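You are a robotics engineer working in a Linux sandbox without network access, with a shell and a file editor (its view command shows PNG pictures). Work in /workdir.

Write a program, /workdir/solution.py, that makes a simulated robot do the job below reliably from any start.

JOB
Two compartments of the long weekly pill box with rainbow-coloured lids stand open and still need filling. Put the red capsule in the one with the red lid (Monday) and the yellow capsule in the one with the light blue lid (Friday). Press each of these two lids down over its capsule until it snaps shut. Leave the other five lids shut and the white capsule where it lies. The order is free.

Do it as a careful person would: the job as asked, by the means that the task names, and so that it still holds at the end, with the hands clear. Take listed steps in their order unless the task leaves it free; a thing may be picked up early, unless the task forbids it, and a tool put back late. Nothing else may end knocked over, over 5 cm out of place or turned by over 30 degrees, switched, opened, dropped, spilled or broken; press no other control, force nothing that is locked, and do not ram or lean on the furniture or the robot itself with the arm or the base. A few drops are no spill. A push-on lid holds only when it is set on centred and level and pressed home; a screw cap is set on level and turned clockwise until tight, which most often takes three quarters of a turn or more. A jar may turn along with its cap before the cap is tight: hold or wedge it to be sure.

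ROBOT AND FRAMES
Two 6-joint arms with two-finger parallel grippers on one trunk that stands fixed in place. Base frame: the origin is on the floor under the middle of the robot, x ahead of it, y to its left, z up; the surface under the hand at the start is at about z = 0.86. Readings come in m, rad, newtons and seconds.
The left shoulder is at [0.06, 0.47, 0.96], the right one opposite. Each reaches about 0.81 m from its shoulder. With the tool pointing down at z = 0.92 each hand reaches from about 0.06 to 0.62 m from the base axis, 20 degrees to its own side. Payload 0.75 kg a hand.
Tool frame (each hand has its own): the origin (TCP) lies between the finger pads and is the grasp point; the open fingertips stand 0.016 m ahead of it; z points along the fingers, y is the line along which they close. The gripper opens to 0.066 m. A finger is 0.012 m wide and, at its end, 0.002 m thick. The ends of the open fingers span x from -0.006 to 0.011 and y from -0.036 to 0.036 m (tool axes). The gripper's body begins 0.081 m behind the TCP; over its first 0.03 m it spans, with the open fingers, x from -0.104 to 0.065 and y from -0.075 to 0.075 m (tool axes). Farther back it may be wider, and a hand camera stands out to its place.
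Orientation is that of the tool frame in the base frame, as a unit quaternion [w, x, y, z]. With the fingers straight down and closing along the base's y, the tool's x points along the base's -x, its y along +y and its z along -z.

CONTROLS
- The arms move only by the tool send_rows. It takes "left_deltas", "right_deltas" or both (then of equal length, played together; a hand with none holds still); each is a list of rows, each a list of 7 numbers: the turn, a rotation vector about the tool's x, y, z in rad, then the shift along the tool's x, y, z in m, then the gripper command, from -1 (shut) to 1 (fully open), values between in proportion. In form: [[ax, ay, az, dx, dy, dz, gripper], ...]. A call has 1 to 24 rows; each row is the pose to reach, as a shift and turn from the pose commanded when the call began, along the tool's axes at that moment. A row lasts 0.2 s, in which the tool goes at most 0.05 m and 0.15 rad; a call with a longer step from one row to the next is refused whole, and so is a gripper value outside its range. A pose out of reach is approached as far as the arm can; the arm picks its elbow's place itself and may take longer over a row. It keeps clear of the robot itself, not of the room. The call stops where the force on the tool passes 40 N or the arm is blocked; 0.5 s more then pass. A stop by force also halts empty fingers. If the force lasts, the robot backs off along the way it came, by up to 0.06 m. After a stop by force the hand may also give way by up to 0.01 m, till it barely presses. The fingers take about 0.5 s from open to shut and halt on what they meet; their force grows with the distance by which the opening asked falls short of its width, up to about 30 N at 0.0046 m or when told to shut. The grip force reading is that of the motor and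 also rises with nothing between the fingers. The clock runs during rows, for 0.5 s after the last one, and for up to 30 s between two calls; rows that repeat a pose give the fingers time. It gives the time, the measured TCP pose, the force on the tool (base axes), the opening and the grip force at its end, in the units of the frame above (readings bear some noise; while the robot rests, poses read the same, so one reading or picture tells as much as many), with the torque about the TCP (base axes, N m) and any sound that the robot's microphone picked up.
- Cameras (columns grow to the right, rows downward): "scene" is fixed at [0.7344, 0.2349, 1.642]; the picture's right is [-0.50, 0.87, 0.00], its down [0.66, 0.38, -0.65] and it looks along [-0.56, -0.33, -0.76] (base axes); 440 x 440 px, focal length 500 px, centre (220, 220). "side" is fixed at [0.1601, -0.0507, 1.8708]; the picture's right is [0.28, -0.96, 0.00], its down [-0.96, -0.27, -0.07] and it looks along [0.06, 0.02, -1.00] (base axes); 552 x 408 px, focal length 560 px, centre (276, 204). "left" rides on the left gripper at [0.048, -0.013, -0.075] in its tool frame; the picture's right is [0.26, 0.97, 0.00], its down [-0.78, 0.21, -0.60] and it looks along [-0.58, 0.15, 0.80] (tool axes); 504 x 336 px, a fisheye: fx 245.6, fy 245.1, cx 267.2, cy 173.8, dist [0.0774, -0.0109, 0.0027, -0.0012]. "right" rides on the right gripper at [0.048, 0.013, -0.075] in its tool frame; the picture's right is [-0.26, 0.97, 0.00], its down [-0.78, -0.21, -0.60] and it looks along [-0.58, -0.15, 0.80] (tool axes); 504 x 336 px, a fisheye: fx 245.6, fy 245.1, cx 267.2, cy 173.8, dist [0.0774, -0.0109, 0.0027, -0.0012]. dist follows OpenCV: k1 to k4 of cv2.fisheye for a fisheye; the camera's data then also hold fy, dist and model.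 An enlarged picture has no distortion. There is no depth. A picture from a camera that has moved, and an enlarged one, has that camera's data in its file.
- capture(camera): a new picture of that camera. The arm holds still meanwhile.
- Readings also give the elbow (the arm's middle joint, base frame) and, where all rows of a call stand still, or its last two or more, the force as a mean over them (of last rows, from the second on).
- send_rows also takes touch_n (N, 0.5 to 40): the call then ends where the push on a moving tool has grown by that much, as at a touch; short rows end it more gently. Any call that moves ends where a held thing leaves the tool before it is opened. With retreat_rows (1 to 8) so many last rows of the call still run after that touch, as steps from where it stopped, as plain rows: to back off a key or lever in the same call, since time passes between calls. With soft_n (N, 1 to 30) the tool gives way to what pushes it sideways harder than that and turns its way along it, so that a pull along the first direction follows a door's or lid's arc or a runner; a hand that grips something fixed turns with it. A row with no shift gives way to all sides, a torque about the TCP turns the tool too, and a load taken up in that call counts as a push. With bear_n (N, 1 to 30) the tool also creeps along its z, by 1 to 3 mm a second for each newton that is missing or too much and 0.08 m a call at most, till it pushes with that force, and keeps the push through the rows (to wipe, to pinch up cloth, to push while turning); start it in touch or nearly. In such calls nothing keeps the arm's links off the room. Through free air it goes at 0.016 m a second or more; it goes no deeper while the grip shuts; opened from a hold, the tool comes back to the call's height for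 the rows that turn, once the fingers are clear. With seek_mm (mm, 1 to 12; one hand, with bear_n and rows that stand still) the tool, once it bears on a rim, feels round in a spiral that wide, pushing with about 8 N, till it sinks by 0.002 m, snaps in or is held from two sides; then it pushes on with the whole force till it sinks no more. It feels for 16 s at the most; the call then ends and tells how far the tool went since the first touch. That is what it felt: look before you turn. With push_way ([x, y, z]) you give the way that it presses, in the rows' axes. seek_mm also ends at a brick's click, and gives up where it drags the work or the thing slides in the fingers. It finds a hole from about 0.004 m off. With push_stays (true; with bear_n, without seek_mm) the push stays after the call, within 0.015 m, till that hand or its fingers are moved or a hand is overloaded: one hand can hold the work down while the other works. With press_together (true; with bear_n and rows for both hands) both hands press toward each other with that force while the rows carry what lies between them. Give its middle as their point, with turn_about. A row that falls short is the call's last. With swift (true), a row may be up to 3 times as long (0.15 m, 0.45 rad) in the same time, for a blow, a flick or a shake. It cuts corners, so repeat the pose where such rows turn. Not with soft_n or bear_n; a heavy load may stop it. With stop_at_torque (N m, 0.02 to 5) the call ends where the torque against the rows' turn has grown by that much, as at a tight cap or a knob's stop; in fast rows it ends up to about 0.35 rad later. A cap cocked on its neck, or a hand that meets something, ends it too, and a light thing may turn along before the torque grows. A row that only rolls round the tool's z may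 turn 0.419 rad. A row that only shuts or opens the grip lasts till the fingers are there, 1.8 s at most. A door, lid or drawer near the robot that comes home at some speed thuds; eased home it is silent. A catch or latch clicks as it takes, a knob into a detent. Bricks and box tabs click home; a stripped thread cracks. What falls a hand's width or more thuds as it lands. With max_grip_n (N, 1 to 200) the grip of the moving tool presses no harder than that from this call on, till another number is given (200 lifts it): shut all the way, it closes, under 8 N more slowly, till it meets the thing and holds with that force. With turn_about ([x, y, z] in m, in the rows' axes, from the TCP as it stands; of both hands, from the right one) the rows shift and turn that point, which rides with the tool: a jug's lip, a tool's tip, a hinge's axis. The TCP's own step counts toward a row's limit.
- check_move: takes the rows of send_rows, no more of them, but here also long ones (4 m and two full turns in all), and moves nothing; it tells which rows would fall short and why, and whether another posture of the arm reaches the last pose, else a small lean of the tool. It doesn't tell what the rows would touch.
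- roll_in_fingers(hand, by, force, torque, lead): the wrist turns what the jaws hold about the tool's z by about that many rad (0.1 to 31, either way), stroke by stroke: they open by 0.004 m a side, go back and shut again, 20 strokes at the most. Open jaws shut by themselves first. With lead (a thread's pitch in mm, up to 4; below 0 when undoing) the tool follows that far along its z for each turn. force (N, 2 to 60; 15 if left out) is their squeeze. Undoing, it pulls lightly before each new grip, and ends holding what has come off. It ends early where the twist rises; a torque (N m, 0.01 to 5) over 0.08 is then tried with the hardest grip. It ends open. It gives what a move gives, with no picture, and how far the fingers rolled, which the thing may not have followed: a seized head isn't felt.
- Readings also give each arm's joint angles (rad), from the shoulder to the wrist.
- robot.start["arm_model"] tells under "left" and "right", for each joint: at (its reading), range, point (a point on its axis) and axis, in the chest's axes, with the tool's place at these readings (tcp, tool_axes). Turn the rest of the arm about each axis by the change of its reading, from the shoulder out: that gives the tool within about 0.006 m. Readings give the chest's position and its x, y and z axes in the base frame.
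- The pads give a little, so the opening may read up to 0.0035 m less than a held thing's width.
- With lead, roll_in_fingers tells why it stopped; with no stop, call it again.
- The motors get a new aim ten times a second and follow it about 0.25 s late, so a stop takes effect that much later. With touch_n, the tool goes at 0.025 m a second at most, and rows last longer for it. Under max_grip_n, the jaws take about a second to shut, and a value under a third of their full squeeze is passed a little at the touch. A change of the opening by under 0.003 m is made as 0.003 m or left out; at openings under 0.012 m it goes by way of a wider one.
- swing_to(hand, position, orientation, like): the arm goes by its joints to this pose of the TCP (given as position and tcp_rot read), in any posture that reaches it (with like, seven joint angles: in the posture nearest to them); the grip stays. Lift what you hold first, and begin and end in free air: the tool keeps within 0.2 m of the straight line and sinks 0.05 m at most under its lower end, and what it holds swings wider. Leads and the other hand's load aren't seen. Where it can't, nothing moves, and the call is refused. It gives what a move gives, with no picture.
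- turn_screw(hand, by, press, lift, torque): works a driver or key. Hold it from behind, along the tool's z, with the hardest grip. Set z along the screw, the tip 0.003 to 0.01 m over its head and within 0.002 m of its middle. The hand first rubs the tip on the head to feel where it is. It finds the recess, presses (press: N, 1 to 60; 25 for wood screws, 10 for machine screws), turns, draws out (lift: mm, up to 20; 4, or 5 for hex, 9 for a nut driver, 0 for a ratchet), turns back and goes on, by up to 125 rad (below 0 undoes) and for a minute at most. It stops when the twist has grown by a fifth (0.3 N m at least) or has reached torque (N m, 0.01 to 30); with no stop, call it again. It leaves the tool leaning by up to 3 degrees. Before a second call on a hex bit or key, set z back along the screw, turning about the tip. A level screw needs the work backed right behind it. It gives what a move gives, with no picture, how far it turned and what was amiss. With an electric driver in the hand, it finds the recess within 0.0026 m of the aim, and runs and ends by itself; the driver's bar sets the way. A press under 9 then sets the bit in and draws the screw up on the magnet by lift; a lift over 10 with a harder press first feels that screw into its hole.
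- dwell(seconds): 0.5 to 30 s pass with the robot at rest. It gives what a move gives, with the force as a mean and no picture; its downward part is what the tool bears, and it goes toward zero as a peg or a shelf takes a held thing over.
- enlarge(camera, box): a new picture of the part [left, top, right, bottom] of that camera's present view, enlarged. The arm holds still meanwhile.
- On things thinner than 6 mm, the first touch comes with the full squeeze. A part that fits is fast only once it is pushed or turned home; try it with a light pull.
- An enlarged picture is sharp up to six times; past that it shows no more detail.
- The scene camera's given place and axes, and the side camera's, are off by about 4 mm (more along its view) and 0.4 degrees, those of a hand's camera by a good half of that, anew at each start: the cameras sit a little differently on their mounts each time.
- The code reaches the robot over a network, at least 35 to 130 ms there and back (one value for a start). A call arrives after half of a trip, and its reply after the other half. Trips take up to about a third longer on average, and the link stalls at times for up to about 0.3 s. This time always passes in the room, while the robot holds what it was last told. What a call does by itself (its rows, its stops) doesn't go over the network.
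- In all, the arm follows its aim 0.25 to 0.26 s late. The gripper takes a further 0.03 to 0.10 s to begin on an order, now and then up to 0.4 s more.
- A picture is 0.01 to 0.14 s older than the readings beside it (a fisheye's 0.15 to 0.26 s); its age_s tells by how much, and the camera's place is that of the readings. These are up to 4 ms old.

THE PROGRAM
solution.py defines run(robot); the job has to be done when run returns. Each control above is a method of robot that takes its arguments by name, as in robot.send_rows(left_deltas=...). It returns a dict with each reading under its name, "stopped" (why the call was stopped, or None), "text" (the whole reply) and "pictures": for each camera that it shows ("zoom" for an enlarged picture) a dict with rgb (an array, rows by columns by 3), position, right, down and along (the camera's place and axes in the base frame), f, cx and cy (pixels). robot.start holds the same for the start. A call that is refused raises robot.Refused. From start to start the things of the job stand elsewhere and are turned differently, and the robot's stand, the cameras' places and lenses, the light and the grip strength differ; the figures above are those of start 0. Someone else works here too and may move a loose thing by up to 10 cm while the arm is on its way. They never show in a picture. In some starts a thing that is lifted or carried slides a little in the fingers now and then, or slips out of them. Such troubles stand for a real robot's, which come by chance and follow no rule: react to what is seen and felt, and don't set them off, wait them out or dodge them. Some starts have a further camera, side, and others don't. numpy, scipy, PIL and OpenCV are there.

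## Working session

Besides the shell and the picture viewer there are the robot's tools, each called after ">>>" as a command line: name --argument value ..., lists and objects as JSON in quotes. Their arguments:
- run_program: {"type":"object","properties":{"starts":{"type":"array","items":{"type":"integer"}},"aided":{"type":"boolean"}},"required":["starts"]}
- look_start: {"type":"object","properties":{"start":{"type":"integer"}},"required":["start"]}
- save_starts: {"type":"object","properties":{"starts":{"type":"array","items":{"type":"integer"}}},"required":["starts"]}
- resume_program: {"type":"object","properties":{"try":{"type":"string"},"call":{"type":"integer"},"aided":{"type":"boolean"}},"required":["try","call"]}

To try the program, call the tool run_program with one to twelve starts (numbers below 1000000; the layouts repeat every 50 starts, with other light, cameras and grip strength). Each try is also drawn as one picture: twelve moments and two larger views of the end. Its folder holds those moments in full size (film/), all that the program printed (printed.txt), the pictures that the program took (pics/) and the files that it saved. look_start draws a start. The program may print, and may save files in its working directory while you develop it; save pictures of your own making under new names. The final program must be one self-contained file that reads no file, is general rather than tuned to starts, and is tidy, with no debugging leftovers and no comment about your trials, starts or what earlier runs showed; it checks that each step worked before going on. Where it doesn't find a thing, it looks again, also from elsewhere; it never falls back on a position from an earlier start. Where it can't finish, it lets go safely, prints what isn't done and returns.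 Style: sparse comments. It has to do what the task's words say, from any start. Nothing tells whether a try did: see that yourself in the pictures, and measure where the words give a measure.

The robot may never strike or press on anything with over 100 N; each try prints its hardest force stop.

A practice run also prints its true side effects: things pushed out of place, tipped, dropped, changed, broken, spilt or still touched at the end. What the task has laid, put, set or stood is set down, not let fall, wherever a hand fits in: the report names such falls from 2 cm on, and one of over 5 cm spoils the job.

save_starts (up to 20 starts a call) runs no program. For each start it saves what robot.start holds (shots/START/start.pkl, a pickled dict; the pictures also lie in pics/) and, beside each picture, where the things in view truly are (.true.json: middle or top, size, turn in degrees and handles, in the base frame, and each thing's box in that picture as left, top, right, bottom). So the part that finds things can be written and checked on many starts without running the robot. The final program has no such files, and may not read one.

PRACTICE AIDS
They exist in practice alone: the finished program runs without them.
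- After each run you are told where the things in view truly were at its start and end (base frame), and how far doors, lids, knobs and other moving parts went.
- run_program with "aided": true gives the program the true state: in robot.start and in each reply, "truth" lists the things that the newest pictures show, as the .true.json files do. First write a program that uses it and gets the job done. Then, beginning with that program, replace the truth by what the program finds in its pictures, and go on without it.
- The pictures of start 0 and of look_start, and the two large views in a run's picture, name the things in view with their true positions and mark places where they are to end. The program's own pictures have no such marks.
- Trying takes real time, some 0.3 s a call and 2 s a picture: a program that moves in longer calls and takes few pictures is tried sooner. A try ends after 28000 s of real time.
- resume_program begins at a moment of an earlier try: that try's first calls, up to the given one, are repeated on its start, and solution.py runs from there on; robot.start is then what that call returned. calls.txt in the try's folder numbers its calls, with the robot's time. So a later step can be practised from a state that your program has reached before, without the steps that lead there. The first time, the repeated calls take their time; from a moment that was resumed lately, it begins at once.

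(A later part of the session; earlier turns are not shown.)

>>> run_program --starts '[3007,4114,65017,71222,82339,286,537]'

```text
start 3007: the program ran to its end; ended at 209 s after 133 calls; force stops 0; side effects: none; picture: runs/021_start3007/film.png
truly, at the start (base frame, m): iron capsule middle [0.265, 0.173, 0.864], turned 158.0 degrees; monday compartment top [0.247, -0.151, 0.863], turned -6.0 degrees; monday lid middle [0.251, -0.118, 0.904], turned to 120.0 degrees (shut 0.0, open 120.0); fish oil capsule middle [0.469, -0.121, 0.864], turned -51.0 degrees; friday compartment top [0.367, -0.163, 0.863], turned -6.0 degrees; friday lid middle [0.37, -0.13, 0.904], turned to 120.0 degrees (shut 0.0, open 120.0); tuesday lid middle [0.277, -0.157, 0.884], turned to -0.0 degrees (shut 0.0, open 120.0); wednesday lid middle [0.307, -0.16, 0.884], turned to -0.0 degrees (shut 0.0, open 120.0); thursday lid middle [0.337, -0.163, 0.884], turned to -0.0 degrees (shut 0.0, open 120.0); weekly pill box middle [0.337, -0.16, 0.871], turned -6.0 degrees; saturday lid middle [0.396, -0.169, 0.884], turned to -0.0 degrees (shut 0.0, open 120.0); magnesium capsule middle [0.34, -0.3, 0.864], turned -90.0 degrees; sunday lid middle [0.426, -0.172, 0.884], turned to -0.0 degrees (shut 0.0, open 120.0); water jug middle [0.57, 0.08, 0.932], turned 110.0 degrees; silver bangle middle [0.515, -0.28, 0.864], turned -90.0 degrees; left glasses arm middle [0.565, -0.135, 0.869], turned to -0.0 degrees (shut 0.0, open 88.0)
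truly, at the end (base frame, m): iron capsule middle [0.249, -0.157, 0.867], turned -82.0 degrees; monday compartment top [0.247, -0.152, 0.863], turned -6.0 degrees; monday lid middle [0.247, -0.155, 0.884], turned to -0.0 degrees (shut 0.0, open 120.0); fish oil capsule middle [0.368, -0.165, 0.867], turned -101.0 degrees; friday compartment top [0.367, -0.164, 0.863], turned -6.0 degrees; friday lid middle [0.366, -0.167, 0.884], turned to -0.0 degrees (shut 0.0, open 120.0); magnesium capsule middle [0.34, -0.3, 0.864], turned -90.0 degrees; wax pot middle [0.532, 0.5, 0.889], turned -90.0 degrees; tuesday lid middle [0.277, -0.158, 0.884], turned to -0.0 degrees (shut 0.0, open 120.0); wednesday lid middle [0.307, -0.161, 0.884], turned to -0.0 degrees (shut 0.0, open 120.0); thursday lid middle [0.336, -0.164, 0.884], turned to -0.0 degrees (shut 0.0, open 120.0); press-on nail stand middle [0.57, -0.42, 0.87], turned -96.0 degrees; weekly pill box middle [0.337, -0.161, 0.871], turned -6.0 degrees; saturday lid middle [0.396, -0.17, 0.884], turned to -0.0 degrees (shut 0.0, open 120.0); silver bangle middle [0.515, -0.28, 0.864], turned -90.0 degrees; heated hair roller middle [0.535, 0.285, 0.891], turned -90.0 degrees
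truly, parts that move: monday lid turns from 0 (shut) to 120 (open) degrees: 120 at the start, 0 to 120 on the way, -0 at the end; friday lid turns from 0 (shut) to 120 (open) degrees: 120 at the start, -0 to 120 on the way, -0 at the end; tuesday lid turns from 0 (shut) to 120 (open) degrees: -0 at the start, -0 to -0 on the way, -0 at the end; wednesday lid turns from 0 (shut) to 120 (open) degrees: -0 at the start, -0 to -0 on the way, -0 at the end; thursday lid turns from 0 (shut) to 120 (open) degrees: -0 at the start, -0 to -0 on the way, -0 at the end; saturday lid turns from 0 (shut) to 120 (open) degrees: -0 at the start, -0 to -0 on the way, -0 at the end; sunday lid turns from 0 (shut) to 120 (open) degrees: -0 at the start, -0 to -0 on the way, -0 at the end; left glasses arm turns from 0 (shut) to 88 (open) degrees: -0 at the start, -0 to -0 on the way, -0 at the end

start 4114: the program ran to its end; ended at 222 s after 135 calls; force stops 0; side effects: none; picture: runs/021_start4114/film.png
truly, at the start (base frame, m): iron capsule middle [0.447, 0.222, 0.864], turned -161.0 degrees; monday compartment top [0.346, -0.118, 0.863], turned 39.0 degrees; monday lid middle [0.325, -0.092, 0.904], turned to 120.0 degrees (shut 0.0, open 120.0); fish oil capsule middle [0.336, -0.18, 0.864], turned -177.0 degrees; friday compartment top [0.439, -0.043, 0.863], turned 39.0 degrees; friday lid middle [0.419, -0.017, 0.904], turned to 120.0 degrees (shut 0.0, open 120.0); wednesday lid middle [0.394, -0.083, 0.884], turned to -0.0 degrees (shut 0.0, open 120.0); thursday lid middle [0.418, -0.064, 0.884], turned to -0.0 degrees (shut 0.0, open 120.0); tuesday lid middle [0.371, -0.102, 0.884], turned to -0.0 degrees (shut 0.0, open 120.0);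 weekly pill box middle [0.416, -0.062, 0.871], turned 39.0 degrees; saturday lid middle [0.465, -0.027, 0.884], turned to -0.0 degrees (shut 0.0, open 120.0); sunday lid middle [0.488, -0.008, 0.884], turned to -0.0 degrees (shut 0.0, open 120.0); magnesium capsule middle [0.39, -0.25, 0.864], turned -90.0 degrees; water jug middle [0.62, 0.13, 0.932], turned 110.0 degrees; middle top bench drawer middle [0.437, 0.08, 0.703], slid to 0.0 (shut 0.0, open 0.36); left glasses arm middle [0.615, -0.085, 0.869], turned to -0.0 degrees (shut 0.0, open 88.0)
truly, at the end (base frame, m): iron capsule middle [0.339, -0.121, 0.867], turned -57.0 degrees; monday compartment top [0.339, -0.12, 0.863], turned 38.0 degrees; monday lid middle [0.341, -0.122, 0.884], turned to -0.0 degrees (shut 0.0, open 120.0); fish oil capsule middle [0.439, -0.045, 0.867], turned -73.0 degrees; friday compartment top [0.433, -0.046, 0.863], turned 38.0 degrees; friday lid middle [0.435, -0.048, 0.884], turned to -0.0 degrees (shut 0.0, open 120.0); magnesium capsule middle [0.39, -0.25, 0.864], turned -90.0 degrees; wax pot middle [0.582, 0.55, 0.889], turned -90.0 degrees; heated hair roller middle [0.585, 0.335, 0.891], turned -90.0 degrees; right top bench drawer middle [0.437, -0.567, 0.703], slid to 0.0 (shut 0.0, open 0.36); press-on nail stand middle [0.62, -0.37, 0.87], turned -96.0 degrees; tuesday lid middle [0.364, -0.104, 0.884], turned to -0.0 degrees (shut 0.0, open 120.0); heated hair roller middle [0.63, 0.38, 0.891], turned -90.0 degrees
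truly, parts that move: monday lid turns from 0 (shut) to 120 (open) degrees: 120 at the start, -0 to 120 on the way, -0 at the end; friday lid turns from 0 (shut) to 120 (open) degrees: 120 at the start, -0 to 120 on the way, -0 at the end; wednesday lid turns from 0 (shut) to 120 (open) degrees: -0 at the start, -0 to -0 on the way, -0 at the end; thursday lid turns from 0 (shut) to 120 (open) degrees: -0 at the start, -0 to -0 on the way, -0 at the end; tuesday lid turns from 0 (shut) to 120 (open) degrees: -0 at the start, -0 to -0 on the way, -0 at the end; saturday lid turns from 0 (shut) to 120 (open) degrees: -0 at the start, -0 to -0 on the way, -0 at the end; sunday lid turns from 0 (shut) to 120 (open) degrees: -0 at the start, -0 to -0 on the way, -0 at the end; middle top bench drawer slides from 0 (shut) to 360 (open) mm: 0 at the start, 0 to 0 on the way, 0 at the end

start 65017: the program ran to its end; ended at 191 s after 112 calls; force stops 0; side effects: none; picture: runs/021_start65017/film.png
truly, at the start (base frame, m): iron capsule middle [0.35, 0.111, 0.864], turned -78.0 degrees; monday compartment top [0.483, -0.02, 0.863], turned -166.0 degrees; monday lid middle [0.491, -0.052, 0.904], turned to 120.0 degrees (shut 0.0, open 120.0); fish oil capsule middle [0.37, -0.12, 0.864], turned -161.0 degrees; friday compartment top [0.367, -0.049, 0.863], turned -166.0 degrees; friday lid middle [0.375, -0.082, 0.904], turned to 120.0 degrees (shut 0.0, open 120.0); sunday lid middle [0.308, -0.061, 0.884], turned to -0.0 degrees (shut 0.0, open 120.0); saturday lid middle [0.337, -0.054, 0.884], turned to -0.0 degrees (shut 0.0, open 120.0); magnesium capsule middle [0.34, -0.25, 0.864], turned -90.0 degrees; thursday lid middle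 [0.395, -0.039, 0.884], turned to -0.0 degrees (shut 0.0, open 120.0); weekly pill box middle [0.396, -0.042, 0.871], turned -166.0 degrees; wednesday lid middle [0.424, -0.032, 0.884], turned to -0.0 degrees (shut 0.0, open 120.0); tuesday lid middle [0.453, -0.024, 0.884], turned to -0.0 degrees (shut 0.0, open 120.0); silver bangle middle [0.515, -0.23, 0.864], turned -90.0 degrees; right glasses arm middle [0.566, -0.093, 0.873], turned to -0.0 degrees (shut 0.0, open 88.0); water jug middle [0.57, 0.13, 0.932], turned 110.0 degrees
truly, at the end (base frame, m): iron capsule middle [0.48, -0.028, 0.867], turned 172.0 degrees; monday compartment top [0.477, -0.023, 0.863], turned -165.0 degrees; monday lid middle [0.477, -0.02, 0.884], turned to -0.0 degrees (shut 0.0, open 120.0); fish oil capsule middle [0.361, -0.058, 0.867], turned -76.0 degrees; friday compartment top [0.362, -0.055, 0.863], turned -165.0 degrees; friday lid middle [0.361, -0.052, 0.884], turned to -0.0 degrees (shut 0.0, open 120.0); magnesium capsule middle [0.34, -0.25, 0.864], turned -90.0 degrees; gel brush middle [0.505, -0.432, 0.865], turned -86.0 degrees; wax pot middle [0.532, 0.55, 0.889], turned -90.0 degrees; electric nail file middle [0.531, -0.601, 0.87], turned 70.0 degrees; heated hair roller middle [0.535, 0.335, 0.891], turned -90.0 degrees; sanding bit middle [0.56, -0.522, 0.87], turned to 0.0 degrees (shut 0.0, open 360.0); heated hair roller middle [0.58, 0.38, 0.891], turned -90.0 degrees; press-on nail stand middle [0.57, -0.37, 0.87], turned -96.0 degrees; open red gel pot middle [0.59, -0.47, 0.869], turned -90.0 degrees; silver bangle middle [0.515, -0.23, 0.864], turned -90.0 degrees
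truly, parts that move: monday lid turns from 0 (shut) to 120 (open) degrees: 120 at the start, -0 to 120 on the way, -0 at the end; friday lid turns from 0 (shut) to 120 (open) degrees: 120 at the start, -0 to 120 on the way, -0 at the end; sunday lid turns from 0 (shut) to 120 (open) degrees: -0 at the start, -0 to -0 on the way, -0 at the end; saturday lid turns from 0 (shut) to 120 (open) degrees: -0 at the start, -0 to -0 on the way, -0 at the end; thursday lid turns from 0 (shut) to 120 (open) degrees: -0 at the start, -0 to -0 on the way, -0 at the end; wednesday lid turns from 0 (shut) to 120 (open) degrees: -0 at the start, -0 to -0 on the way, -0 at the end; tuesday lid turns from 0 (shut) to 120 (open) degrees: -0 at the start, -0 to -0 on the way, -0 at the end; right glasses arm turns from 0 (shut) to 88 (open) degrees: -0 at the start, -0 to -0 on the way, -0 at the end

start 71222: the program ran to its end; ended at 163 s after 108 calls; force stops 0; side effects: none; picture: runs/021_start71222/film.png
truly, at the start (base frame, m): iron capsule middle [0.464, 0.168, 0.864], turned -73.0 degrees; monday compartment top [0.337, 0.055, 0.863], turned -77.0 degrees; monday lid middle [0.369, 0.062, 0.904], turned to 120.0 degrees (shut 0.0, open 120.0); fish oil capsule middle [0.427, -0.144, 0.864], turned 65.0 degrees; friday compartment top [0.364, -0.062, 0.863], turned -77.0 degrees; friday lid middle [0.396, -0.055, 0.904], turned to 120.0 degrees (shut 0.0, open 120.0); saturday lid middle [0.367, -0.092, 0.884], turned to -0.0 degrees (shut 0.0, open 120.0); thursday lid middle [0.354, -0.034, 0.884], turned to -0.0 degrees (shut 0.0, open 120.0); sunday lid middle [0.374, -0.121, 0.884], turned to -0.0 degrees (shut 0.0, open 120.0);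 wednesday lid middle [0.347, -0.004, 0.884], turned to -0.0 degrees (shut 0.0, open 120.0); weekly pill box middle [0.357, -0.033, 0.871], turned -77.0 degrees; tuesday lid middle [0.341, 0.025, 0.884], turned to -0.0 degrees (shut 0.0, open 120.0); magnesium capsule middle [0.39, -0.3, 0.864], turned -90.0 degrees; water jug middle [0.62, 0.08, 0.932], turned 110.0 degrees; left glasses arm middle [0.615, -0.135, 0.869], turned to -0.0 degrees (shut 0.0, open 88.0); right glasses arm middle [0.616, -0.143, 0.873], turned to -0.0 degrees (shut 0.0, open 88.0)
truly, at the end (base frame, m): iron capsule middle [0.334, 0.056, 0.867], turned -9.0 degrees; monday compartment top [0.337, 0.056, 0.863], turned -76.0 degrees; monday lid middle [0.334, 0.056, 0.884], turned to -0.0 degrees (shut 0.0, open 120.0); fish oil capsule middle [0.366, -0.051, 0.867], turned -155.0 degrees; friday compartment top [0.366, -0.06, 0.863], turned -76.0 degrees; friday lid middle [0.363, -0.061, 0.884], turned to -0.0 degrees (shut 0.0, open 120.0); magnesium capsule middle [0.39, -0.3, 0.864], turned -90.0 degrees; gel brush middle [0.555, -0.482, 0.865], turned -86.0 degrees; electric nail file middle [0.581, -0.652, 0.87], turned 70.0 degrees; press-on nail stand middle [0.62, -0.42, 0.87], turned -96.0 degrees; heated hair roller middle [0.585, 0.285, 0.891], turned -90.0 degrees; silver bangle middle [0.565, -0.28, 0.864], turned -90.0 degrees; sunday lid middle [0.378, -0.119, 0.884], turned to -0.0 degrees (shut 0.0, open 120.0)
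truly, parts that move: monday lid turns from 0 (shut) to 120 (open) degrees: 120 at the start, -0 to 120 on the way, -0 at the end; friday lid turns from 0 (shut) to 120 (open) degrees: 120 at the start, -0 to 120 on the way, -0 at the end; saturday lid turns from 0 (shut) to 120 (open) degrees: -0 at the start, -0 to -0 on the way, -0 at the end; thursday lid turns from 0 (shut) to 120 (open) degrees: -0 at the start, -0 to -0 on the way, -0 at the end; sunday lid turns from 0 (shut) to 120 (open) degrees: -0 at the start, -0 to -0 on the way, -0 at the end; wednesday lid turns from 0 (shut) to 120 (open) degrees: -0 at the start, -0 to -0 on the way, -0 at the end; tuesday lid turns from 0 (shut) to 120 (open) degrees: -0 at the start, -0 to -0 on the way, -0 at the end; left glasses arm turns from 0 (shut) to 88 (open) degrees: -0 at the start, -0 to -0 on the way, -0 at the end

start 82339: the program ran to its end; ended at 226 s after 150 calls; force stops 0; side effects: none; picture: runs/021_start82339/film.png
truly, at the start (base frame, m): iron capsule middle [0.379, 0.025, 0.864], turned -157.0 degrees; monday compartment top [0.45, -0.141, 0.863], turned 171.0 degrees; monday lid middle [0.445, -0.174, 0.904], turned to 120.0 degrees (shut 0.0, open 120.0); fish oil capsule middle [0.502, -0.113, 0.864], turned -121.0 degrees; friday compartment top [0.331, -0.122, 0.863], turned 171.0 degrees; friday lid middle [0.326, -0.155, 0.904], turned to 120.0 degrees (shut 0.0, open 120.0); sunday lid middle [0.273, -0.11, 0.884], turned to -0.0 degrees (shut 0.0, open 120.0); saturday lid middle [0.302, -0.115, 0.884], turned to -0.0 degrees (shut 0.0, open 120.0); thursday lid middle [0.361, -0.124, 0.884], turned to -0.0 degrees (shut 0.0, open 120.0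); wednesday lid middle [0.391, -0.129, 0.884], turned to -0.0 degrees (shut 0.0, open 120.0); weekly pill box middle [0.361, -0.127, 0.871], turned 171.0 degrees; tuesday lid middle [0.421, -0.134, 0.884], turned to -0.0 degrees (shut 0.0, open 120.0); magnesium capsule middle [0.39, -0.3, 0.864], turned -90.0 degrees; silver bangle middle [0.565, -0.28, 0.864], turned -90.0 degrees; gel brush middle [0.555, -0.482, 0.865], turned -86.0 degrees; water jug middle [0.62, 0.08, 0.932], turned 110.0 degrees
truly, at the end (base frame, m): monday compartment top [0.445, -0.15, 0.863], turned 170.0 degrees; monday lid middle [0.445, -0.147, 0.884], turned to -0.0 degrees (shut 0.0, open 120.0); fish oil capsule middle [0.325, -0.129, 0.867], turned -122.0 degrees; friday compartment top [0.327, -0.128, 0.863], turned 170.0 degrees; friday lid middle [0.327, -0.125, 0.884], turned to -0.0 degrees (shut 0.0, open 120.0); magnesium capsule middle [0.39, -0.3, 0.864], turned -90.0 degrees; wax pot middle [0.582, 0.5, 0.889], turned -90.0 degrees; saturday lid middle [0.298, -0.12, 0.884], turned to -0.0 degrees (shut 0.0, open 120.0); thursday lid middle [0.357, -0.131, 0.884], turned to -0.0 degrees (shut 0.0, open 120.0); sunday lid middle [0.268, -0.114, 0.884], turned to -0.0 degrees (shut 0.0, open 120.0); wednesday lid middle [0.386, -0.136, 0.884], turned to -0.0 degrees (shut 0.0, open 120.0); weekly pill box middle [0.356, -0.134, 0.871], turned 170.0 degrees; tuesday lid middle [0.416, -0.142, 0.884], turned to -0.0 degrees (shut 0.0, open 120.0); electric nail file middle [0.581, -0.651, 0.87], turned 70.0 degrees; heated hair roller middle [0.585, 0.285, 0.891], turned -90.0 degrees; silver bangle middle [0.565, -0.28, 0.864], turned -90.0 degrees
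truly, parts that move: monday lid turns from 0 (shut) to 120 (open) degrees: 120 at the start, -0 to 120 on the way, -0 at the end; friday lid turns from 0 (shut) to 120 (open) degrees: 120 at the start, 0 to 120 on the way, -0 at the end; sunday lid turns from 0 (shut) to 120 (open) degrees: -0 at the start, -0 to -0 on the way, -0 at the end; saturday lid turns from 0 (shut) to 120 (open) degrees: -0 at the start, -0 to -0 on the way, -0 at the end; thursday lid turns from 0 (shut) to 120 (open) degrees: -0 at the start, -0 to -0 on the way, -0 at the end; wednesday lid turns from 0 (shut) to 120 (open) degrees: -0 at the start, -0 to -0 on the way, -0 at the end; tuesday lid turns from 0 (shut) to 120 (open) degrees: -0 at the start, -0 to -0 on the way, -0 at the end; left glasses arm turns from 0 (shut) to 88 (open) degrees: -0 at the start, -0 to -0 on the way, -0 at the end
Setback: the yellow capsule is not where it was seen.

start 286: the program ran to its end; ended at 210 s after 135 calls; force stops 0; side effects: none; picture: runs/021_start286/film.png
truly, at the start (base frame, m): iron capsule middle [0.455, 0.059, 0.864], turned -45.0 degrees; monday compartment top [0.254, -0.156, 0.863], turned -22.0 degrees; monday lid middle [0.267, -0.125, 0.904], turned to 120.0 degrees (shut 0.0, open 120.0); fish oil capsule middle [0.434, -0.3, 0.864], turned -166.0 degrees; friday compartment top [0.366, -0.2, 0.863], turned -22.0 degrees; friday lid middle [0.378, -0.169, 0.904], turned to 120.0 degrees (shut 0.0, open 120.0); magnesium capsule middle [0.34, -0.35, 0.864], turned -90.0 degrees; wax pot middle [0.532, 0.45, 0.889], turned -90.0 degrees; sunday lid middle [0.421, -0.225, 0.884], turned to -0.0 degrees (shut 0.0, open 120.0); saturday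 lid middle [0.393, -0.214, 0.884], turned to -0.0 degrees (shut 0.0, open 120.0); silver bangle middle [0.515, -0.33, 0.864], turned -90.0 degrees; thursday lid middle [0.337, -0.192, 0.884], turned to -0.0 degrees (shut 0.0, open 120.0); wednesday lid middle [0.309, -0.181, 0.884], turned to -0.0 degrees (shut 0.0, open 120.0); weekly pill box middle [0.338, -0.189, 0.871], turned -22.0 degrees; gel brush middle [0.505, -0.532, 0.865], turned -86.0 degrees; tuesday lid middle [0.281, -0.17, 0.884], turned to -0.0 degrees (shut 0.0, open 120.0)
truly, at the end (base frame, m): iron capsule middle [0.251, -0.153, 0.867], turned 48.0 degrees; monday compartment top [0.25, -0.154, 0.863], turned -21.0 degrees; monday lid middle [0.248, -0.157, 0.884], turned to -0.0 degrees (shut 0.0, open 120.0); fish oil capsule middle [0.361, -0.201, 0.867], turned -126.0 degrees; friday compartment top [0.361, -0.198, 0.863], turned -21.0 degrees; friday lid middle [0.36, -0.201, 0.884], turned to -0.0 degrees (shut 0.0, open 120.0); magnesium capsule middle [0.34, -0.35, 0.864], turned -90.0 degrees; gel brush middle [0.505, -0.532, 0.865], turned -86.0 degrees; saturday lid middle [0.388, -0.212, 0.884], turned to -0.0 degrees (shut 0.0, open 120.0); thursday lid middle [0.332, -0.19, 0.884], turned to -0.0 degrees (shut 0.0, open 120.0); sunday lid middle [0.416, -0.223, 0.884], turned to -0.0 degrees (shut 0.0, open 120.0); wednesday lid middle [0.304, -0.179, 0.884], turned to -0.0 degrees (shut 0.0, open 120.0); tuesday lid middle [0.276, -0.168, 0.884], turned to -0.0 degrees (shut 0.0, open 120.0); weekly pill box middle [0.333, -0.187, 0.871], turned -21.0 degrees; wax pot middle [0.532, 0.45, 0.889], turned -90.0 degrees; silver bangle middle [0.515, -0.33, 0.864], turned -90.0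 degrees
truly, parts that move: monday lid turns from 0 (shut) to 120 (open) degrees: 120 at the start, -0 to 120 on the way, -0 at the end; friday lid turns from 0 (shut) to 120 (open) degrees: 120 at the start, -0 to 120 on the way, -0 at the end; sunday lid turns from 0 (shut) to 120 (open) degrees: -0 at the start, -0 to -0 on the way, -0 at the end; saturday lid turns from 0 (shut) to 120 (open) degrees: -0 at the start, -0 to -0 on the way, -0 at the end; thursday lid turns from 0 (shut) to 120 (open) degrees: -0 at the start, -0 to -0 on the way, -0 at the end; wednesday lid turns from 0 (shut) to 120 (open) degrees: -0 at the start, -0 to -0 on the way, -0 at the end; tuesday lid turns from 0 (shut) to 120 (open) degrees: -0 at the start, -0 to -0 on the way, -0 at the end; middle top bench drawer slides from 0 (shut) to 360 (open) mm: 0 at the start, 0 to 0 on the way, 0 at the end

start 537: the program ran to its end; ended at 185 s after 113 calls; force stops 0; side effects: none; picture: runs/021_start537/film.png
truly, at the start (base frame, m): iron capsule middle [0.46, 0.194, 0.864], turned 60.0 degrees; monday compartment top [0.442, 0.083, 0.863], turned -139.0 degrees; monday lid middle [0.464, 0.058, 0.904], turned to 120.0 degrees (shut 0.0, open 120.0); fish oil capsule middle [0.443, -0.093, 0.864], turned -8.0 degrees; friday compartment top [0.351, 0.004, 0.863], turned -139.0 degrees; friday lid middle [0.373, -0.021, 0.904], turned to 120.0 degrees (shut 0.0, open 120.0); sunday lid middle [0.304, -0.033, 0.884], turned to -0.0 degrees (shut 0.0, open 120.0); saturday lid middle [0.327, -0.013, 0.884], turned to -0.0 degrees (shut 0.0, open 120.0); tuesday lid middle [0.417, 0.066, 0.884], turned to -0.0 degrees (shut 0.0, open 120.0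); wednesday lid middle [0.395, 0.046, 0.884], turned to -0.0 degrees (shut 0.0, open 120.0); thursday lid middle [0.372, 0.026, 0.884], turned to -0.0 degrees (shut 0.0, open 120.0); weekly pill box middle [0.374, 0.024, 0.871], turned -139.0 degrees; magnesium capsule middle [0.34, -0.25, 0.864], turned -90.0 degrees; water jug middle [0.57, 0.13, 0.932], turned 110.0 degrees; heated hair roller middle [0.535, 0.335, 0.891], turned -90.0 degrees; silver bangle middle [0.515, -0.23, 0.864], turned -90.0 degrees
truly, at the end (base frame, m): iron capsule middle [0.447, 0.077, 0.867], turned 124.0 degrees; monday compartment top [0.443, 0.076, 0.863], turned -140.0 degrees; monday lid middle [0.441, 0.078, 0.884], turned to -0.0 degrees (shut 0.0, open 120.0); fish oil capsule middle [0.351, 0.0, 0.867], turned -71.0 degrees; friday compartment top [0.351, -0.001, 0.863], turned -140.0 degrees; friday lid middle [0.349, 0.001, 0.884], turned to -0.0 degrees (shut 0.0, open 120.0); magnesium capsule middle [0.34, -0.25, 0.864], turned -90.0 degrees; wax pot middle [0.532, 0.55, 0.889], turned -90.0 degrees; electric nail file middle [0.531, -0.602, 0.87], turned 70.0 degrees; heated hair roller middle [0.535, 0.335, 0.891], turned -90.0 degrees; heated hair roller middle [0.58, 0.38, 0.891], turned -90.0 degrees; silver bangle middle [0.515, -0.23, 0.864], turned -90.0 degrees; heated hair roller middle [0.59, 0.3, 0.891], turned -90.0 degrees
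truly, parts that move: monday lid turns from 0 (shut) to 120 (open) degrees: 120 at the start, -0 to 120 on the way, -0 at the end; friday lid turns from 0 (shut) to 120 (open) degrees: 120 at the start, -0 to 120 on the way, -0 at the end; sunday lid turns from 0 (shut) to 120 (open) degrees: -0 at the start, -0 to -0 on the way, -0 at the end; saturday lid turns from 0 (shut) to 120 (open) degrees: -0 at the start, -0 to -0 on the way, -0 at the end; tuesday lid turns from 0 (shut) to 120 (open) degrees: -0 at the start, -0 to -0 on the way, -0 at the end; wednesday lid turns from 0 (shut) to 120 (open) degrees: -0 at the start, -0 to -0 on the way, -0 at the end; thursday lid turns from 0 (shut) to 120 (open) degrees: -0 at the start, -0 to -0 on the way, -0 at the end; right glasses arm turns from 0 (shut) to 88 (open) degrees: -0 at the start, -0 to -0 on the way, -0 at the end
```

```bash
cd /workdir/dev && ls && cat build.sh && python3 sum.py 021 | tail -60
```

```text
a_see_new.py
a_see_old.py
an1.py
an2.py
an3.py
b_box.py
b_fix.py
b_in.py
b_spot.py
build.sh
col.py
ed.py
exp_head.py
fing.py
geo.pkl
geo.py
hands0.png
kin.py
lay.py
lm.py
m.png
m2.png
mean_left.png
mean_right.png
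mkset.py
mont.py
scenes0.png
scenes1.png
scenes2.png
scenes3.png
set.pkl
sides0.png
src
sum.py
t_conf.py
t_k.py
t_lid.py
t_lid2.py
t_move.py
t_pinch.py
t_plan.py
t_press.py
t_room.py
t_see.py
t_spot.py
t_var.py
tips.png
tips.py
tr.sh
util.py
#!/bin/bash
cd /workdir/dev/src
if [ "$1" = final ]; then cat a_see.py b_arm.py c_plan.py d_job.py > ../../solution.py
else cat a_see.py b_arm.py c_plan.py d_job.py z_debug.py "$@" > ../../solution.py; fi
python3 -m py_compile ../../solution.py && wc -l ../../solution.py
021_start286 press 24,24 ang 90,88 maxplan 1.5 relays 1 moves
021_start537 press 20,12 ang 84,86 maxplan 7.2 relays 0 moves
021_start3007 press 12,12 ang 92,88 maxplan 2.6 relays 1 moves
021_start4114 press 8,12 ang 90,88 maxplan 6.9 relays 1 moves
021_start65017 press 8,12 ang 78,88 maxplan 19.3 relays 0 moves
021_start71222 press 20,12 ang 84,84 maxplan 3.6 relays 0 moves
021_start82339 press 28,20 ang 90,92 maxplan 10.8 relays 0 moves
     82 Setback: the yellow capsule is not where it was seen.
```

```bash
cd /workdir/dev && cat src/a_see.py
```

```text
"""Put two capsules into a weekly pill box and snap their lids shut."""
from collections import namedtuple
from itertools import combinations, product

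import cv2
import numpy as np
from scipy.optimize import least_squares
from scipy.spatial.transform import Rotation

COUNTER = 0.86
UP = np.array([0.0, 0.0, 1.0])
TIP = np.array([0.003, 0.0, 0.016])  # middle of the fingertips, tool axes
FULL_OPENING = 0.066

# Box axes: x along the week, y toward the hinges, z up from the counter.
PITCH = 0.030
RIM, LID_TOP = 0.022, 0.024
HINGE = np.array([0.0, 0.0205, 0.023])
LID_SIZE = np.array([[-0.0138, 0.001], [0.0138, 0.0467]])
LID_HUES = np.array([4, 31, 54, 105, 199, 232, 275])
WEEK, FILLED_DAYS = set(range(7)), (1, 2, 3, 5, 6)
CAPSULE_LENGTH, CAPSULE_RADIUS = 0.0187, 0.0037
ON_COUNTER, ON_LIDS = COUNTER + CAPSULE_RADIUS, COUNTER + LID_TOP + CAPSULE_RADIUS

Dose = namedtuple("Dose", "colour hue spread name day")
DOSES = (Dose("red", 4, 12, "Monday", 0), Dose("yellow", 48, 14, "Friday", 4))
Capsule = namedtuple("Capsule", "centre yaw quality")


class Trouble(Exception):
    pass


def norm(vectors):
    return np.linalg.norm(vectors, axis=-1)


def turn(vector):
    return cv2.Rodrigues(np.asarray(vector, float))[0]


def turn_vector(matrix):
    return Rotation.from_matrix(matrix).as_rotvec()


def heading(vector):
    return np.arctan2(vector[1], vector[0])


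def wrap(angle, period=2 * np.pi):
    return (angle + period / 2) % period - period / 2


def at_height(point, z):
    return np.array([point[0], point[1], z])


def grid(*axes):
    return np.array(list(product(*axes)), float)


# ---------------------------------------------------------------- seeing

class View:
    """A picture, white-balanced on the counter, with its camera."""

    def __init__(self, picture, origin=None, axes=None):
        self.origin = np.array(picture["position"]) if origin is None else origin
        self.axes = np.array([picture[k] for k in ("right", "down", "along")]) if axes is None else axes
        self.focal = np.array([picture["f"], picture.get("fy", picture["f"])])
        self.middle = np.array([picture["cx"], picture["cy"]]) - 0.5
        self.dist = picture["dist"] if picture.get("model") == "fisheye" else None
        rgb = picture["rgb"].astype(np.float32) / 255
        clipped, some = rgb > 0.96, rgb[::3, ::3].reshape(-1, 3)
        grey = some[(some.min(1) > 0.42 * some.max(1)) & (some.max(1) < 0.98)]
        if len(grey) > 200:
            bright = grey[grey.max(1) >= np.percentile(grey.max(1), 65)]
            rgb /= np.median(bright / bright.mean(1, keepdims=True), axis=0)
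        rgb = np.where(clipped, rgb.max(axis=2, keepdims=True), rgb) / np.clip(np.percentile(some, 90) / 0.85, 0.5, 1)
        self.hue, self.saturation, self.value = cv2.split(cv2.cvtColor(rgb, cv2.COLOR_RGB2HSV))
        red, green, blue = cv2.split(rgb)
        self.chroma = np.dstack([red - (green + blue) / 2, 0.866 * (green - blue)])

    def bend(self, angle):
        return 1 + np.polyval([*self.dist[::-1], 0], angle ** 2)

    def project(self, points):
        local = (points - self.origin) @ self.axes.T
        if self.dist is None:
            scale = 1 / np.maximum(local[..., 2], 1e-3)
        else:
            radius = norm(local[..., :2]) + 1e-12
            angle = np.minimum(np.arctan2(radius, local[..., 2]), 1.6)
            scale = angle * self.bend(angle) / radius
        return local[..., :2] * scale[..., None] * self.focal + self.middle

    def rays(self, pixels):
        flat = (pixels - self.middle) / self.focal
        depth = np.ones(flat.shape[:-1])
        if self.dist is not None:
            angle = radius = norm(flat) + 1e-12
            for _ in range(8):
                angle = radius / self.bend(angle)
            depth = radius / np.tan(angle)
        return np.concatenate([flat, depth[..., None]], axis=-1) @ self.axes

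    def on_level(self, pixels, z):
        rays = self.rays(pixels)
        return self.origin + rays * ((z - self.origin[2]) / np.minimum(rays[..., 2:], -1e-3))

    def pixels_per_metre(self, point):
        return self.focal[0] / norm(point - self.origin)

    def sample(self, image, pixels, smooth=True):
        flat = pixels.reshape(-1, pixels.shape[-2], 2).astype(np.float32)
        values = cv2.remap(image, flat, None, cv2.INTER_LINEAR if smooth else cv2.INTER_NEAREST)
        return values.reshape(pixels.shape[:-1] + image.shape[2:])

    def inside(self, pixels, margin=4):
        return np.all((pixels > margin) & (pixels < np.array(self.value.shape[::-1]) - 1 - margin), axis=-1)

    def tinted(self, hue, saturation=0.2, spread=11):
        return (np.abs(wrap(self.hue - hue, 360)) < spread) & (self.saturation > saturation) & (self.value > 0.1)

    def lid_mask(self, day):
        return self.tinted(LID_HUES[day], 0.33 if day in (1, 2) else 0.17, 11 if day < 3 else 17)


def blobs(mask, least):
    count, labels, stats, _ = cv2.connectedComponentsWithStats(mask.astype(np.uint8))
    for label in range(1, count):
        left, top, width, height, area = stats[label]
        if area >= least:
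            rows, columns = np.nonzero(labels[top:top + height, left:left + width] == label)
            yield np.column_stack([columns + left, rows + top]).astype(float)


def find_edges(view, points, along, inward, reach, strength):
    """Look across model edges for the steepest fall of strength(pixels)."""
    start = view.project(points)
    tangent = view.project(points + 0.001 * along) - start
    normal = tangent[:, ::-1] * [1, -1] / norm(tangent)[:, None]
    normal *= np.sign(np.sum(normal * (start - view.project(points + inward)), axis=1))[:, None]
    reach = np.ceil(reach)
    steps = np.arange(-reach - 1, reach + 1.1, 0.5)
    profile = strength(start[:, None] + normal[:, None] * steps[:, None])
    fall, steps = profile[:, :-4] - profile[:, 4:], steps[2:-2]
    best = np.clip(np.argmax(fall * (1 - 0.5 * (steps / reach) ** 2), axis=1), 1, len(steps) - 2)
    before, peak, after = (fall[np.arange(len(best)), best + k] for k in (-1, 0, 1))
    shift = 0.25 * (before - after) / np.minimum(before - 2 * peak + after, -1e-6)
    return start + normal * (steps[best] + np.clip(shift, -0.5, 0.5))[:, None], normal, peak


def fit_edges(view, points, pixels, normals, pivot, motion, spread, tolerance):
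    """Robustly fit a small turn about pivot and a shift that lay the points on their edges."""
    def misses(scaled):
        moved = (points - pivot) @ turn(scaled[:3] * spread[:3]).T + pivot + scaled[3:] * spread[3:]
        return np.r_[np.sum((view.project(moved) - pixels) * normals, axis=1) / tolerance, scaled]

    def loss(squares):
        cauchy = np.array([np.log1p(squares), 1 / (1 + squares), -1 / (1 + squares) ** 2])
        cauchy[:, -6:] = squares[-6:], np.ones(6), np.zeros(6)
        return cauchy

    fit = least_squares(misses, motion / spread, loss=loss, max_nfev=25)
    return fit.x * spread, np.abs(fit.fun[:-6]) * tolerance


def finger_outline(opening):
    """Points on the fingers' visible edges, with each edge's direction and its way inward."""
    points, along, inward = [], [], []
    for side in (-1, 1):
        for start, way, lengths in (([-0.0015, 0, 0.016], [-0.33, 0.082, -1], np.linspace(0.003, 0.026, 10)),
                                    ([-0.0015, 0, 0.016], [1, 0, 0], np.linspace(0.0025, 0.0075, 6)),
                                    ([0.0083, 0.0018, 0.016], [0.214, 0.393, -1], np.linspace(0.003, 0.026, 10))):
            for length in lengths:
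                point = np.add(start, np.multiply(way, length)) + [0, opening / 2, 0]
                points.append(point * [1, side, 1])
                along.append(np.multiply(way, [1, side, 1]))
                inward.append((np.array([0.003, opening / 2 + 0.003, 0.005]) - point) * [1, side, 1])
    return np.array(points), np.array(along), np.array(inward)


def camera_on_fingers(view, opening):
    """The true place and axes of a hand camera (view in tool axes), from the fingers' outline."""
    points, along, inward = finger_outline(opening)
    spread, motion = np.array([0.005] * 3 + [0.003] * 3), np.zeros(6)
    for reach in (13, 9, 5, 3):
        moved = (points - view.origin) @ turn(motion[:3]).T + view.origin + motion[3:]
        pixels, normals, contrast = find_edges(view, moved, along, inward, reach,
                                               lambda at: -np.minimum(view.sample(view.value, at), 0.6))
        good = contrast > 0.06
        motion, misses = fit_edges(view, points[good], pixels[good], normals[good], view.origin,
                                   motion, spread, max(reach / 4, 0.8))
    if np.sum(misses < 1) < 36:
        return None
    return view.origin - turn(motion[:3]).T @ motion[3:], view.axes @ turn(motion[:3])


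class Box:
    def __init__(self, origin, axes, support=0):
        self.origin, self.axes, self.support = origin, axes, support
        self.yaw = heading(axes[:, 0])

    def place(self, points, day=3):
        return (np.asarray(points) + [(day - 3) * PITCH, 0, 0]) @ self.axes.T + self.origin

    def local(self, points, day=3):
        return (points - self.origin) @ self.axes - [(day - 3) * PITCH, 0, 0]


def on_lid(spots, angle=0.0):
    """Spots (across, out from the hinge) of a lid's top face, in its compartment's axes."""
    spots = np.asarray(spots, float)
    axes = np.array([[1, 0, 0], [0, -np.cos(angle), np.sin(angle)]])
    return HINGE + spots @ axes + 0.0008 * np.array([0, np.sin(angle), np.cos(angle)])


LID_SPOTS = grid(np.linspace(-0.012, 0.012, 5), np.linspace(0.003, 0.045, 8))


def spot_box(view, guess):
    """A rough level pose of the box, from the colours of the five shut lids."""
    level = COUNTER + LID_TOP
    labels = np.zeros(view.value.shape, np.uint8)
    labels[view.value > 0.22] = 9
    patches = []
    for day in FILLED_DAYS:
        mask = view.lid_mask(day)
        labels[mask] = day
        for pixels in blobs(mask, 15):
            spots = view.on_level(pixels[::1 + len(pixels) // 300], level)
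            centre = spots.mean(0)
            if 0.1 < centre[0] < 0.62 and abs(centre[1]) < 0.55 and 0.004 < norm(spots.std(0)) < 0.03:
                patches.append((day, centre))
    poses = [[*(centre - guess.place([0, -0.003, 0], day) + guess.origin)[:2], guess.yaw]
             for day, centre in patches if guess]
    for (first, here), (second, there) in combinations(patches, 2):
        gap = (second - first) * PITCH
        if gap and abs(norm(there - here) - gap) < 0.01 + 0.15 * gap:
            yaw = heading(there - here)
            centre = (here + there) / 2 - turn(yaw * UP) @ [((first + second) / 2 - 3) * PITCH, -0.003, 0]
            poses.append([*centre[:2], yaw])
    if not poses:
        return None
    model = np.concatenate([on_lid(LID_SPOTS) + [(day - 3) * PITCH, 0, 0] for day in FILLED_DAYS])
    wanted = np.repeat(FILLED_DAYS, len(LID_SPOTS))

    def scores(tried):
        x, y, yaw = tried.T[..., None]
        flat = (model[:, 0] + 1j * model[:, 1]) * np.exp(1j * yaw) + x + 1j * y
        pixels = view.project(np.stack([flat.real, flat.imag, np.full(flat.shape, level)], axis=-1))
        seen = view.sample(labels, pixels, smooth=False)
        return np.sum((seen == wanted) - 0.3 * ((seen != wanted) & (seen > 0)), axis=1)

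    poses = np.array(poses)
    pose = poses[np.argmax(scores(poses))]
    for step in (0.004, 0.004, 0.004, 0.002, 0.002, 0.002, 0.001, 0.001):
        tried = pose + grid(*[(0, -step, step)] * 3) * [1, 1, 12]
        pose = tried[np.argmax(scores(tried))]
    if scores(pose[None])[0] < 22:
        return None
    return Box(np.array([*pose[:2], COUNTER]), turn(pose[2] * UP))


def lid_outlines():
    points, along, inward, days = [], [], [], []
    for day, axis, end, share in product(FILLED_DAYS, (0, 1), (0, 1), np.linspace(0.1, 0.9, 9)):
        spot = LID_SIZE[0] + share * (LID_SIZE[1] - LID_SIZE[0])
        spot[axis] = LID_SIZE[end, axis]
        points.append(on_lid(spot) + [(day - 3) * PITCH, 0, -0.0003])
        along.append(np.eye(3)[1 - axis])
        inward.append(0.1 * (on_lid(LID_SIZE.mean(0)) - on_lid(spot)))
        days.append(day)
    return np.array(points), np.array(along), np.array(inward), np.array(days)


LID_OUTLINES = lid_outlines()


def find_box(view, guess=None, tilt=0.001):
    """The box's pose fitted to its lids' edges; tilt is how far off level the view may be."""
    rough = spot_box(view, guess)
    if rough is None:
        return None
    points, along, inward, days = LID_OUTLINES
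    points, along, inward = rough.place(points), along @ rough.axes.T, inward @ rough.axes.T
    tint = np.exp(-1j * np.radians(LID_HUES[days]))[:, None]

    def strength(pixels):
        colour = view.sample(view.chroma, pixels) @ [1, 1j] * tint
        return np.maximum(colour.real - np.maximum(np.abs(colour.imag) - 0.2 * colour.real, 0), 0)

    pivot = points[np.argmin(norm(view.project(points) - view.middle))]
    scale = view.pixels_per_metre(pivot)
    spread, motion = np.array([tilt, tilt, 0.1, 0.01, 0.01, 0.15 * tilt]), np.zeros(6)
    for reach in (0.006, 0.005, 0.004, 0.003, 0.002, 0.0015):
        moved = (points - pivot) @ turn(motion[:3]).T + pivot + motion[3:]
        pixels, normals, contrast = find_edges(view, moved, along, inward, 1.5 + reach * scale, strength)
        within, beyond = (view.sample(view.value, pixels + k * normals) for k in (-3, 4))
        good = (contrast > 0.035) & view.inside(pixels) & (beyond > 0.3 * within)
        if good.sum() < 25:
            return None
        motion, misses = fit_edges(view, points[good], pixels[good], normals[good], pivot,
                                   motion, spread, max(reach * scale / 4, 0.7))
    support = int(np.sum(misses < 1))
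    if support < max(25, 0.5 * good.sum()):
        return None
    spin = turn(motion[:3])
    return Box(spin @ (rough.origin - pivot) + pivot + motion[3:], spin @ rough.axes, support)


def lid_angle(view, box, day):
    """How far a lid stands open, or None if the view doesn't show it."""
    angles = np.radians(np.arange(0, 126, 2))
    spots = grid(*np.linspace(*LID_SIZE, 24).T)
    pixels = view.project(np.array([box.place(on_lid(spots, angle), day) for angle in angles]))
    mask = cv2.morphologyEx(view.lid_mask(day).astype(np.float32), cv2.MORPH_CLOSE, np.ones((5, 5)))
    coloured = view.sample(mask, pixels).mean(axis=1)
    areas = np.array([cv2.contourArea(cv2.convexHull(outline.astype(np.float32))) for outline in pixels])
    best = np.argmax((coloured - 0.45) * areas)
    return angles[best] if coloured[best] > 0.5 else None


def find_capsules(view, dose, level):
    """Capsule-sized blobs of the dose's colour; those on a bare, pale surface come first."""
    found = []
    core, mask = view.tinted(dose.hue, 0.5, dose.spread), view.tinted(dose.hue, 0.4, dose.spread + 1)
    for pixels in blobs(cv2.morphologyEx(mask.astype(np.uint8), cv2.MORPH_CLOSE, np.ones((3, 3))), 6):
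        columns, rows = pixels.astype(int).T
        if core[rows, columns].mean() < 0.3 or not view.inside(pixels, 1).all():
            continue
        hull = cv2.convexHull(pixels.astype(np.float32))
        spots = view.on_level(hull[:, 0].astype(float), level)
        shape = cv2.moments((spots[:, :2] * 1000).astype(np.float32))
        if shape["m00"] < 15:
            continue
        centre = np.array([shape["m10"] / shape["m00"] / 1000, shape["m01"] / shape["m00"] / 1000, level])
        if not (0.15 < centre[0] < 0.66 and abs(centre[1]) < 0.65):
            continue
        sight = centre - view.origin
        slant = CAPSULE_RADIUS * 1000 * sight[:2] / sight[2]
        spread = np.array([[shape["mu20"], shape["mu11"]], [shape["mu11"], shape["mu02"]]]) / shape["m00"]
        way = np.linalg.eigh(spread - 0.27 * np.outer(slant, slant))[1][:, 1]
        blur = 1 / view.pixels_per_metre(centre)
        length, width = np.ptp(spots[:, :2] @ way) + 0.7 * blur, np.ptp(spots[:, :2] @ [-way[1], way[0]]) + 0.7 * blur
        size = max(abs(np.log(length / CAPSULE_LENGTH)), 0.6 * abs(np.log(width / 0.0085)))
        ring = np.linspace(0, 2 * np.pi, 24, endpoint=False)
        reach = np.max(norm(pixels - pixels.mean(0))) * 1.2 + 3
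        around = pixels.mean(0) + reach * np.column_stack([np.cos(ring), np.sin(ring)])
        bare = np.mean((view.sample(view.saturation, around) < 0.36) & (view.sample(view.value, around) > 0.2))
        if size < 0.45 and len(pixels) > 0.35 * cv2.contourArea(hull):
            found.append(Capsule(centre, heading(way), (1 - size) * (bare ** 2 if level < COUNTER + RIM else 0.7)))
    return sorted(found, key=lambda capsule: -capsule.quality)


def loose_capsules(view, dose, box, lids):
    """Capsules that lie on the counter or on the lids of the given days, and not inside the box."""
    def against(capsule, days, heights):
        corners, pixel = grid((-PITCH / 2, PITCH / 2), (-0.021, 0.02), heights), view.project(capsule.centre).tolist()
        outlines = [cv2.convexHull(view.project(box.place(corners, day)).astype(np.float32)) for day in days]
        return any(cv2.pointPolygonTest(outline, pixel, False) >= 0 for outline in outlines)

    low = [capsule for capsule in find_capsules(view, dose, ON_COUNTER) if not against(capsule, WEEK, (0, RIM))]
    high = [capsule for capsule in find_capsules(view, dose, ON_LIDS) if against(capsule, lids, [ON_LIDS - COUNTER])]
    return [capsule for capsule in low[:3] + high[:2] if capsule.quality > 0.1]


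def lies_in(view, box, dose):
    """Whether the dose's colour shows through the mouth of its compartment."""
    mouth = box.place(grid(np.linspace(-0.0125, 0.0125, 26), np.linspace(-0.0165, 0.0155, 33), [RIM]), dose.day)
    return view.sample(view.tinted(dose.hue, 0.45, dose.spread + 1).astype(np.float32), view.project(mouth)).sum() > 25


def clutter(view, spots):
    """The sharpest contrast that the view shows within reach of each spot on the counter."""
    image = np.dstack([view.value, view.chroma])
    detail = norm(cv2.GaussianBlur(image, None, 0.8) - cv2.GaussianBlur(image, None, 3))
    disc = np.array([point for point in grid(*[np.linspace(-0.036, 0.036, 19)] * 2, [0]) if norm(point) < 0.037])
    pixels = view.project(spots[:, None] + disc)
    return np.where(view.inside(pixels), view.sample(detail, pixels), 0.05).max(axis=1)
```

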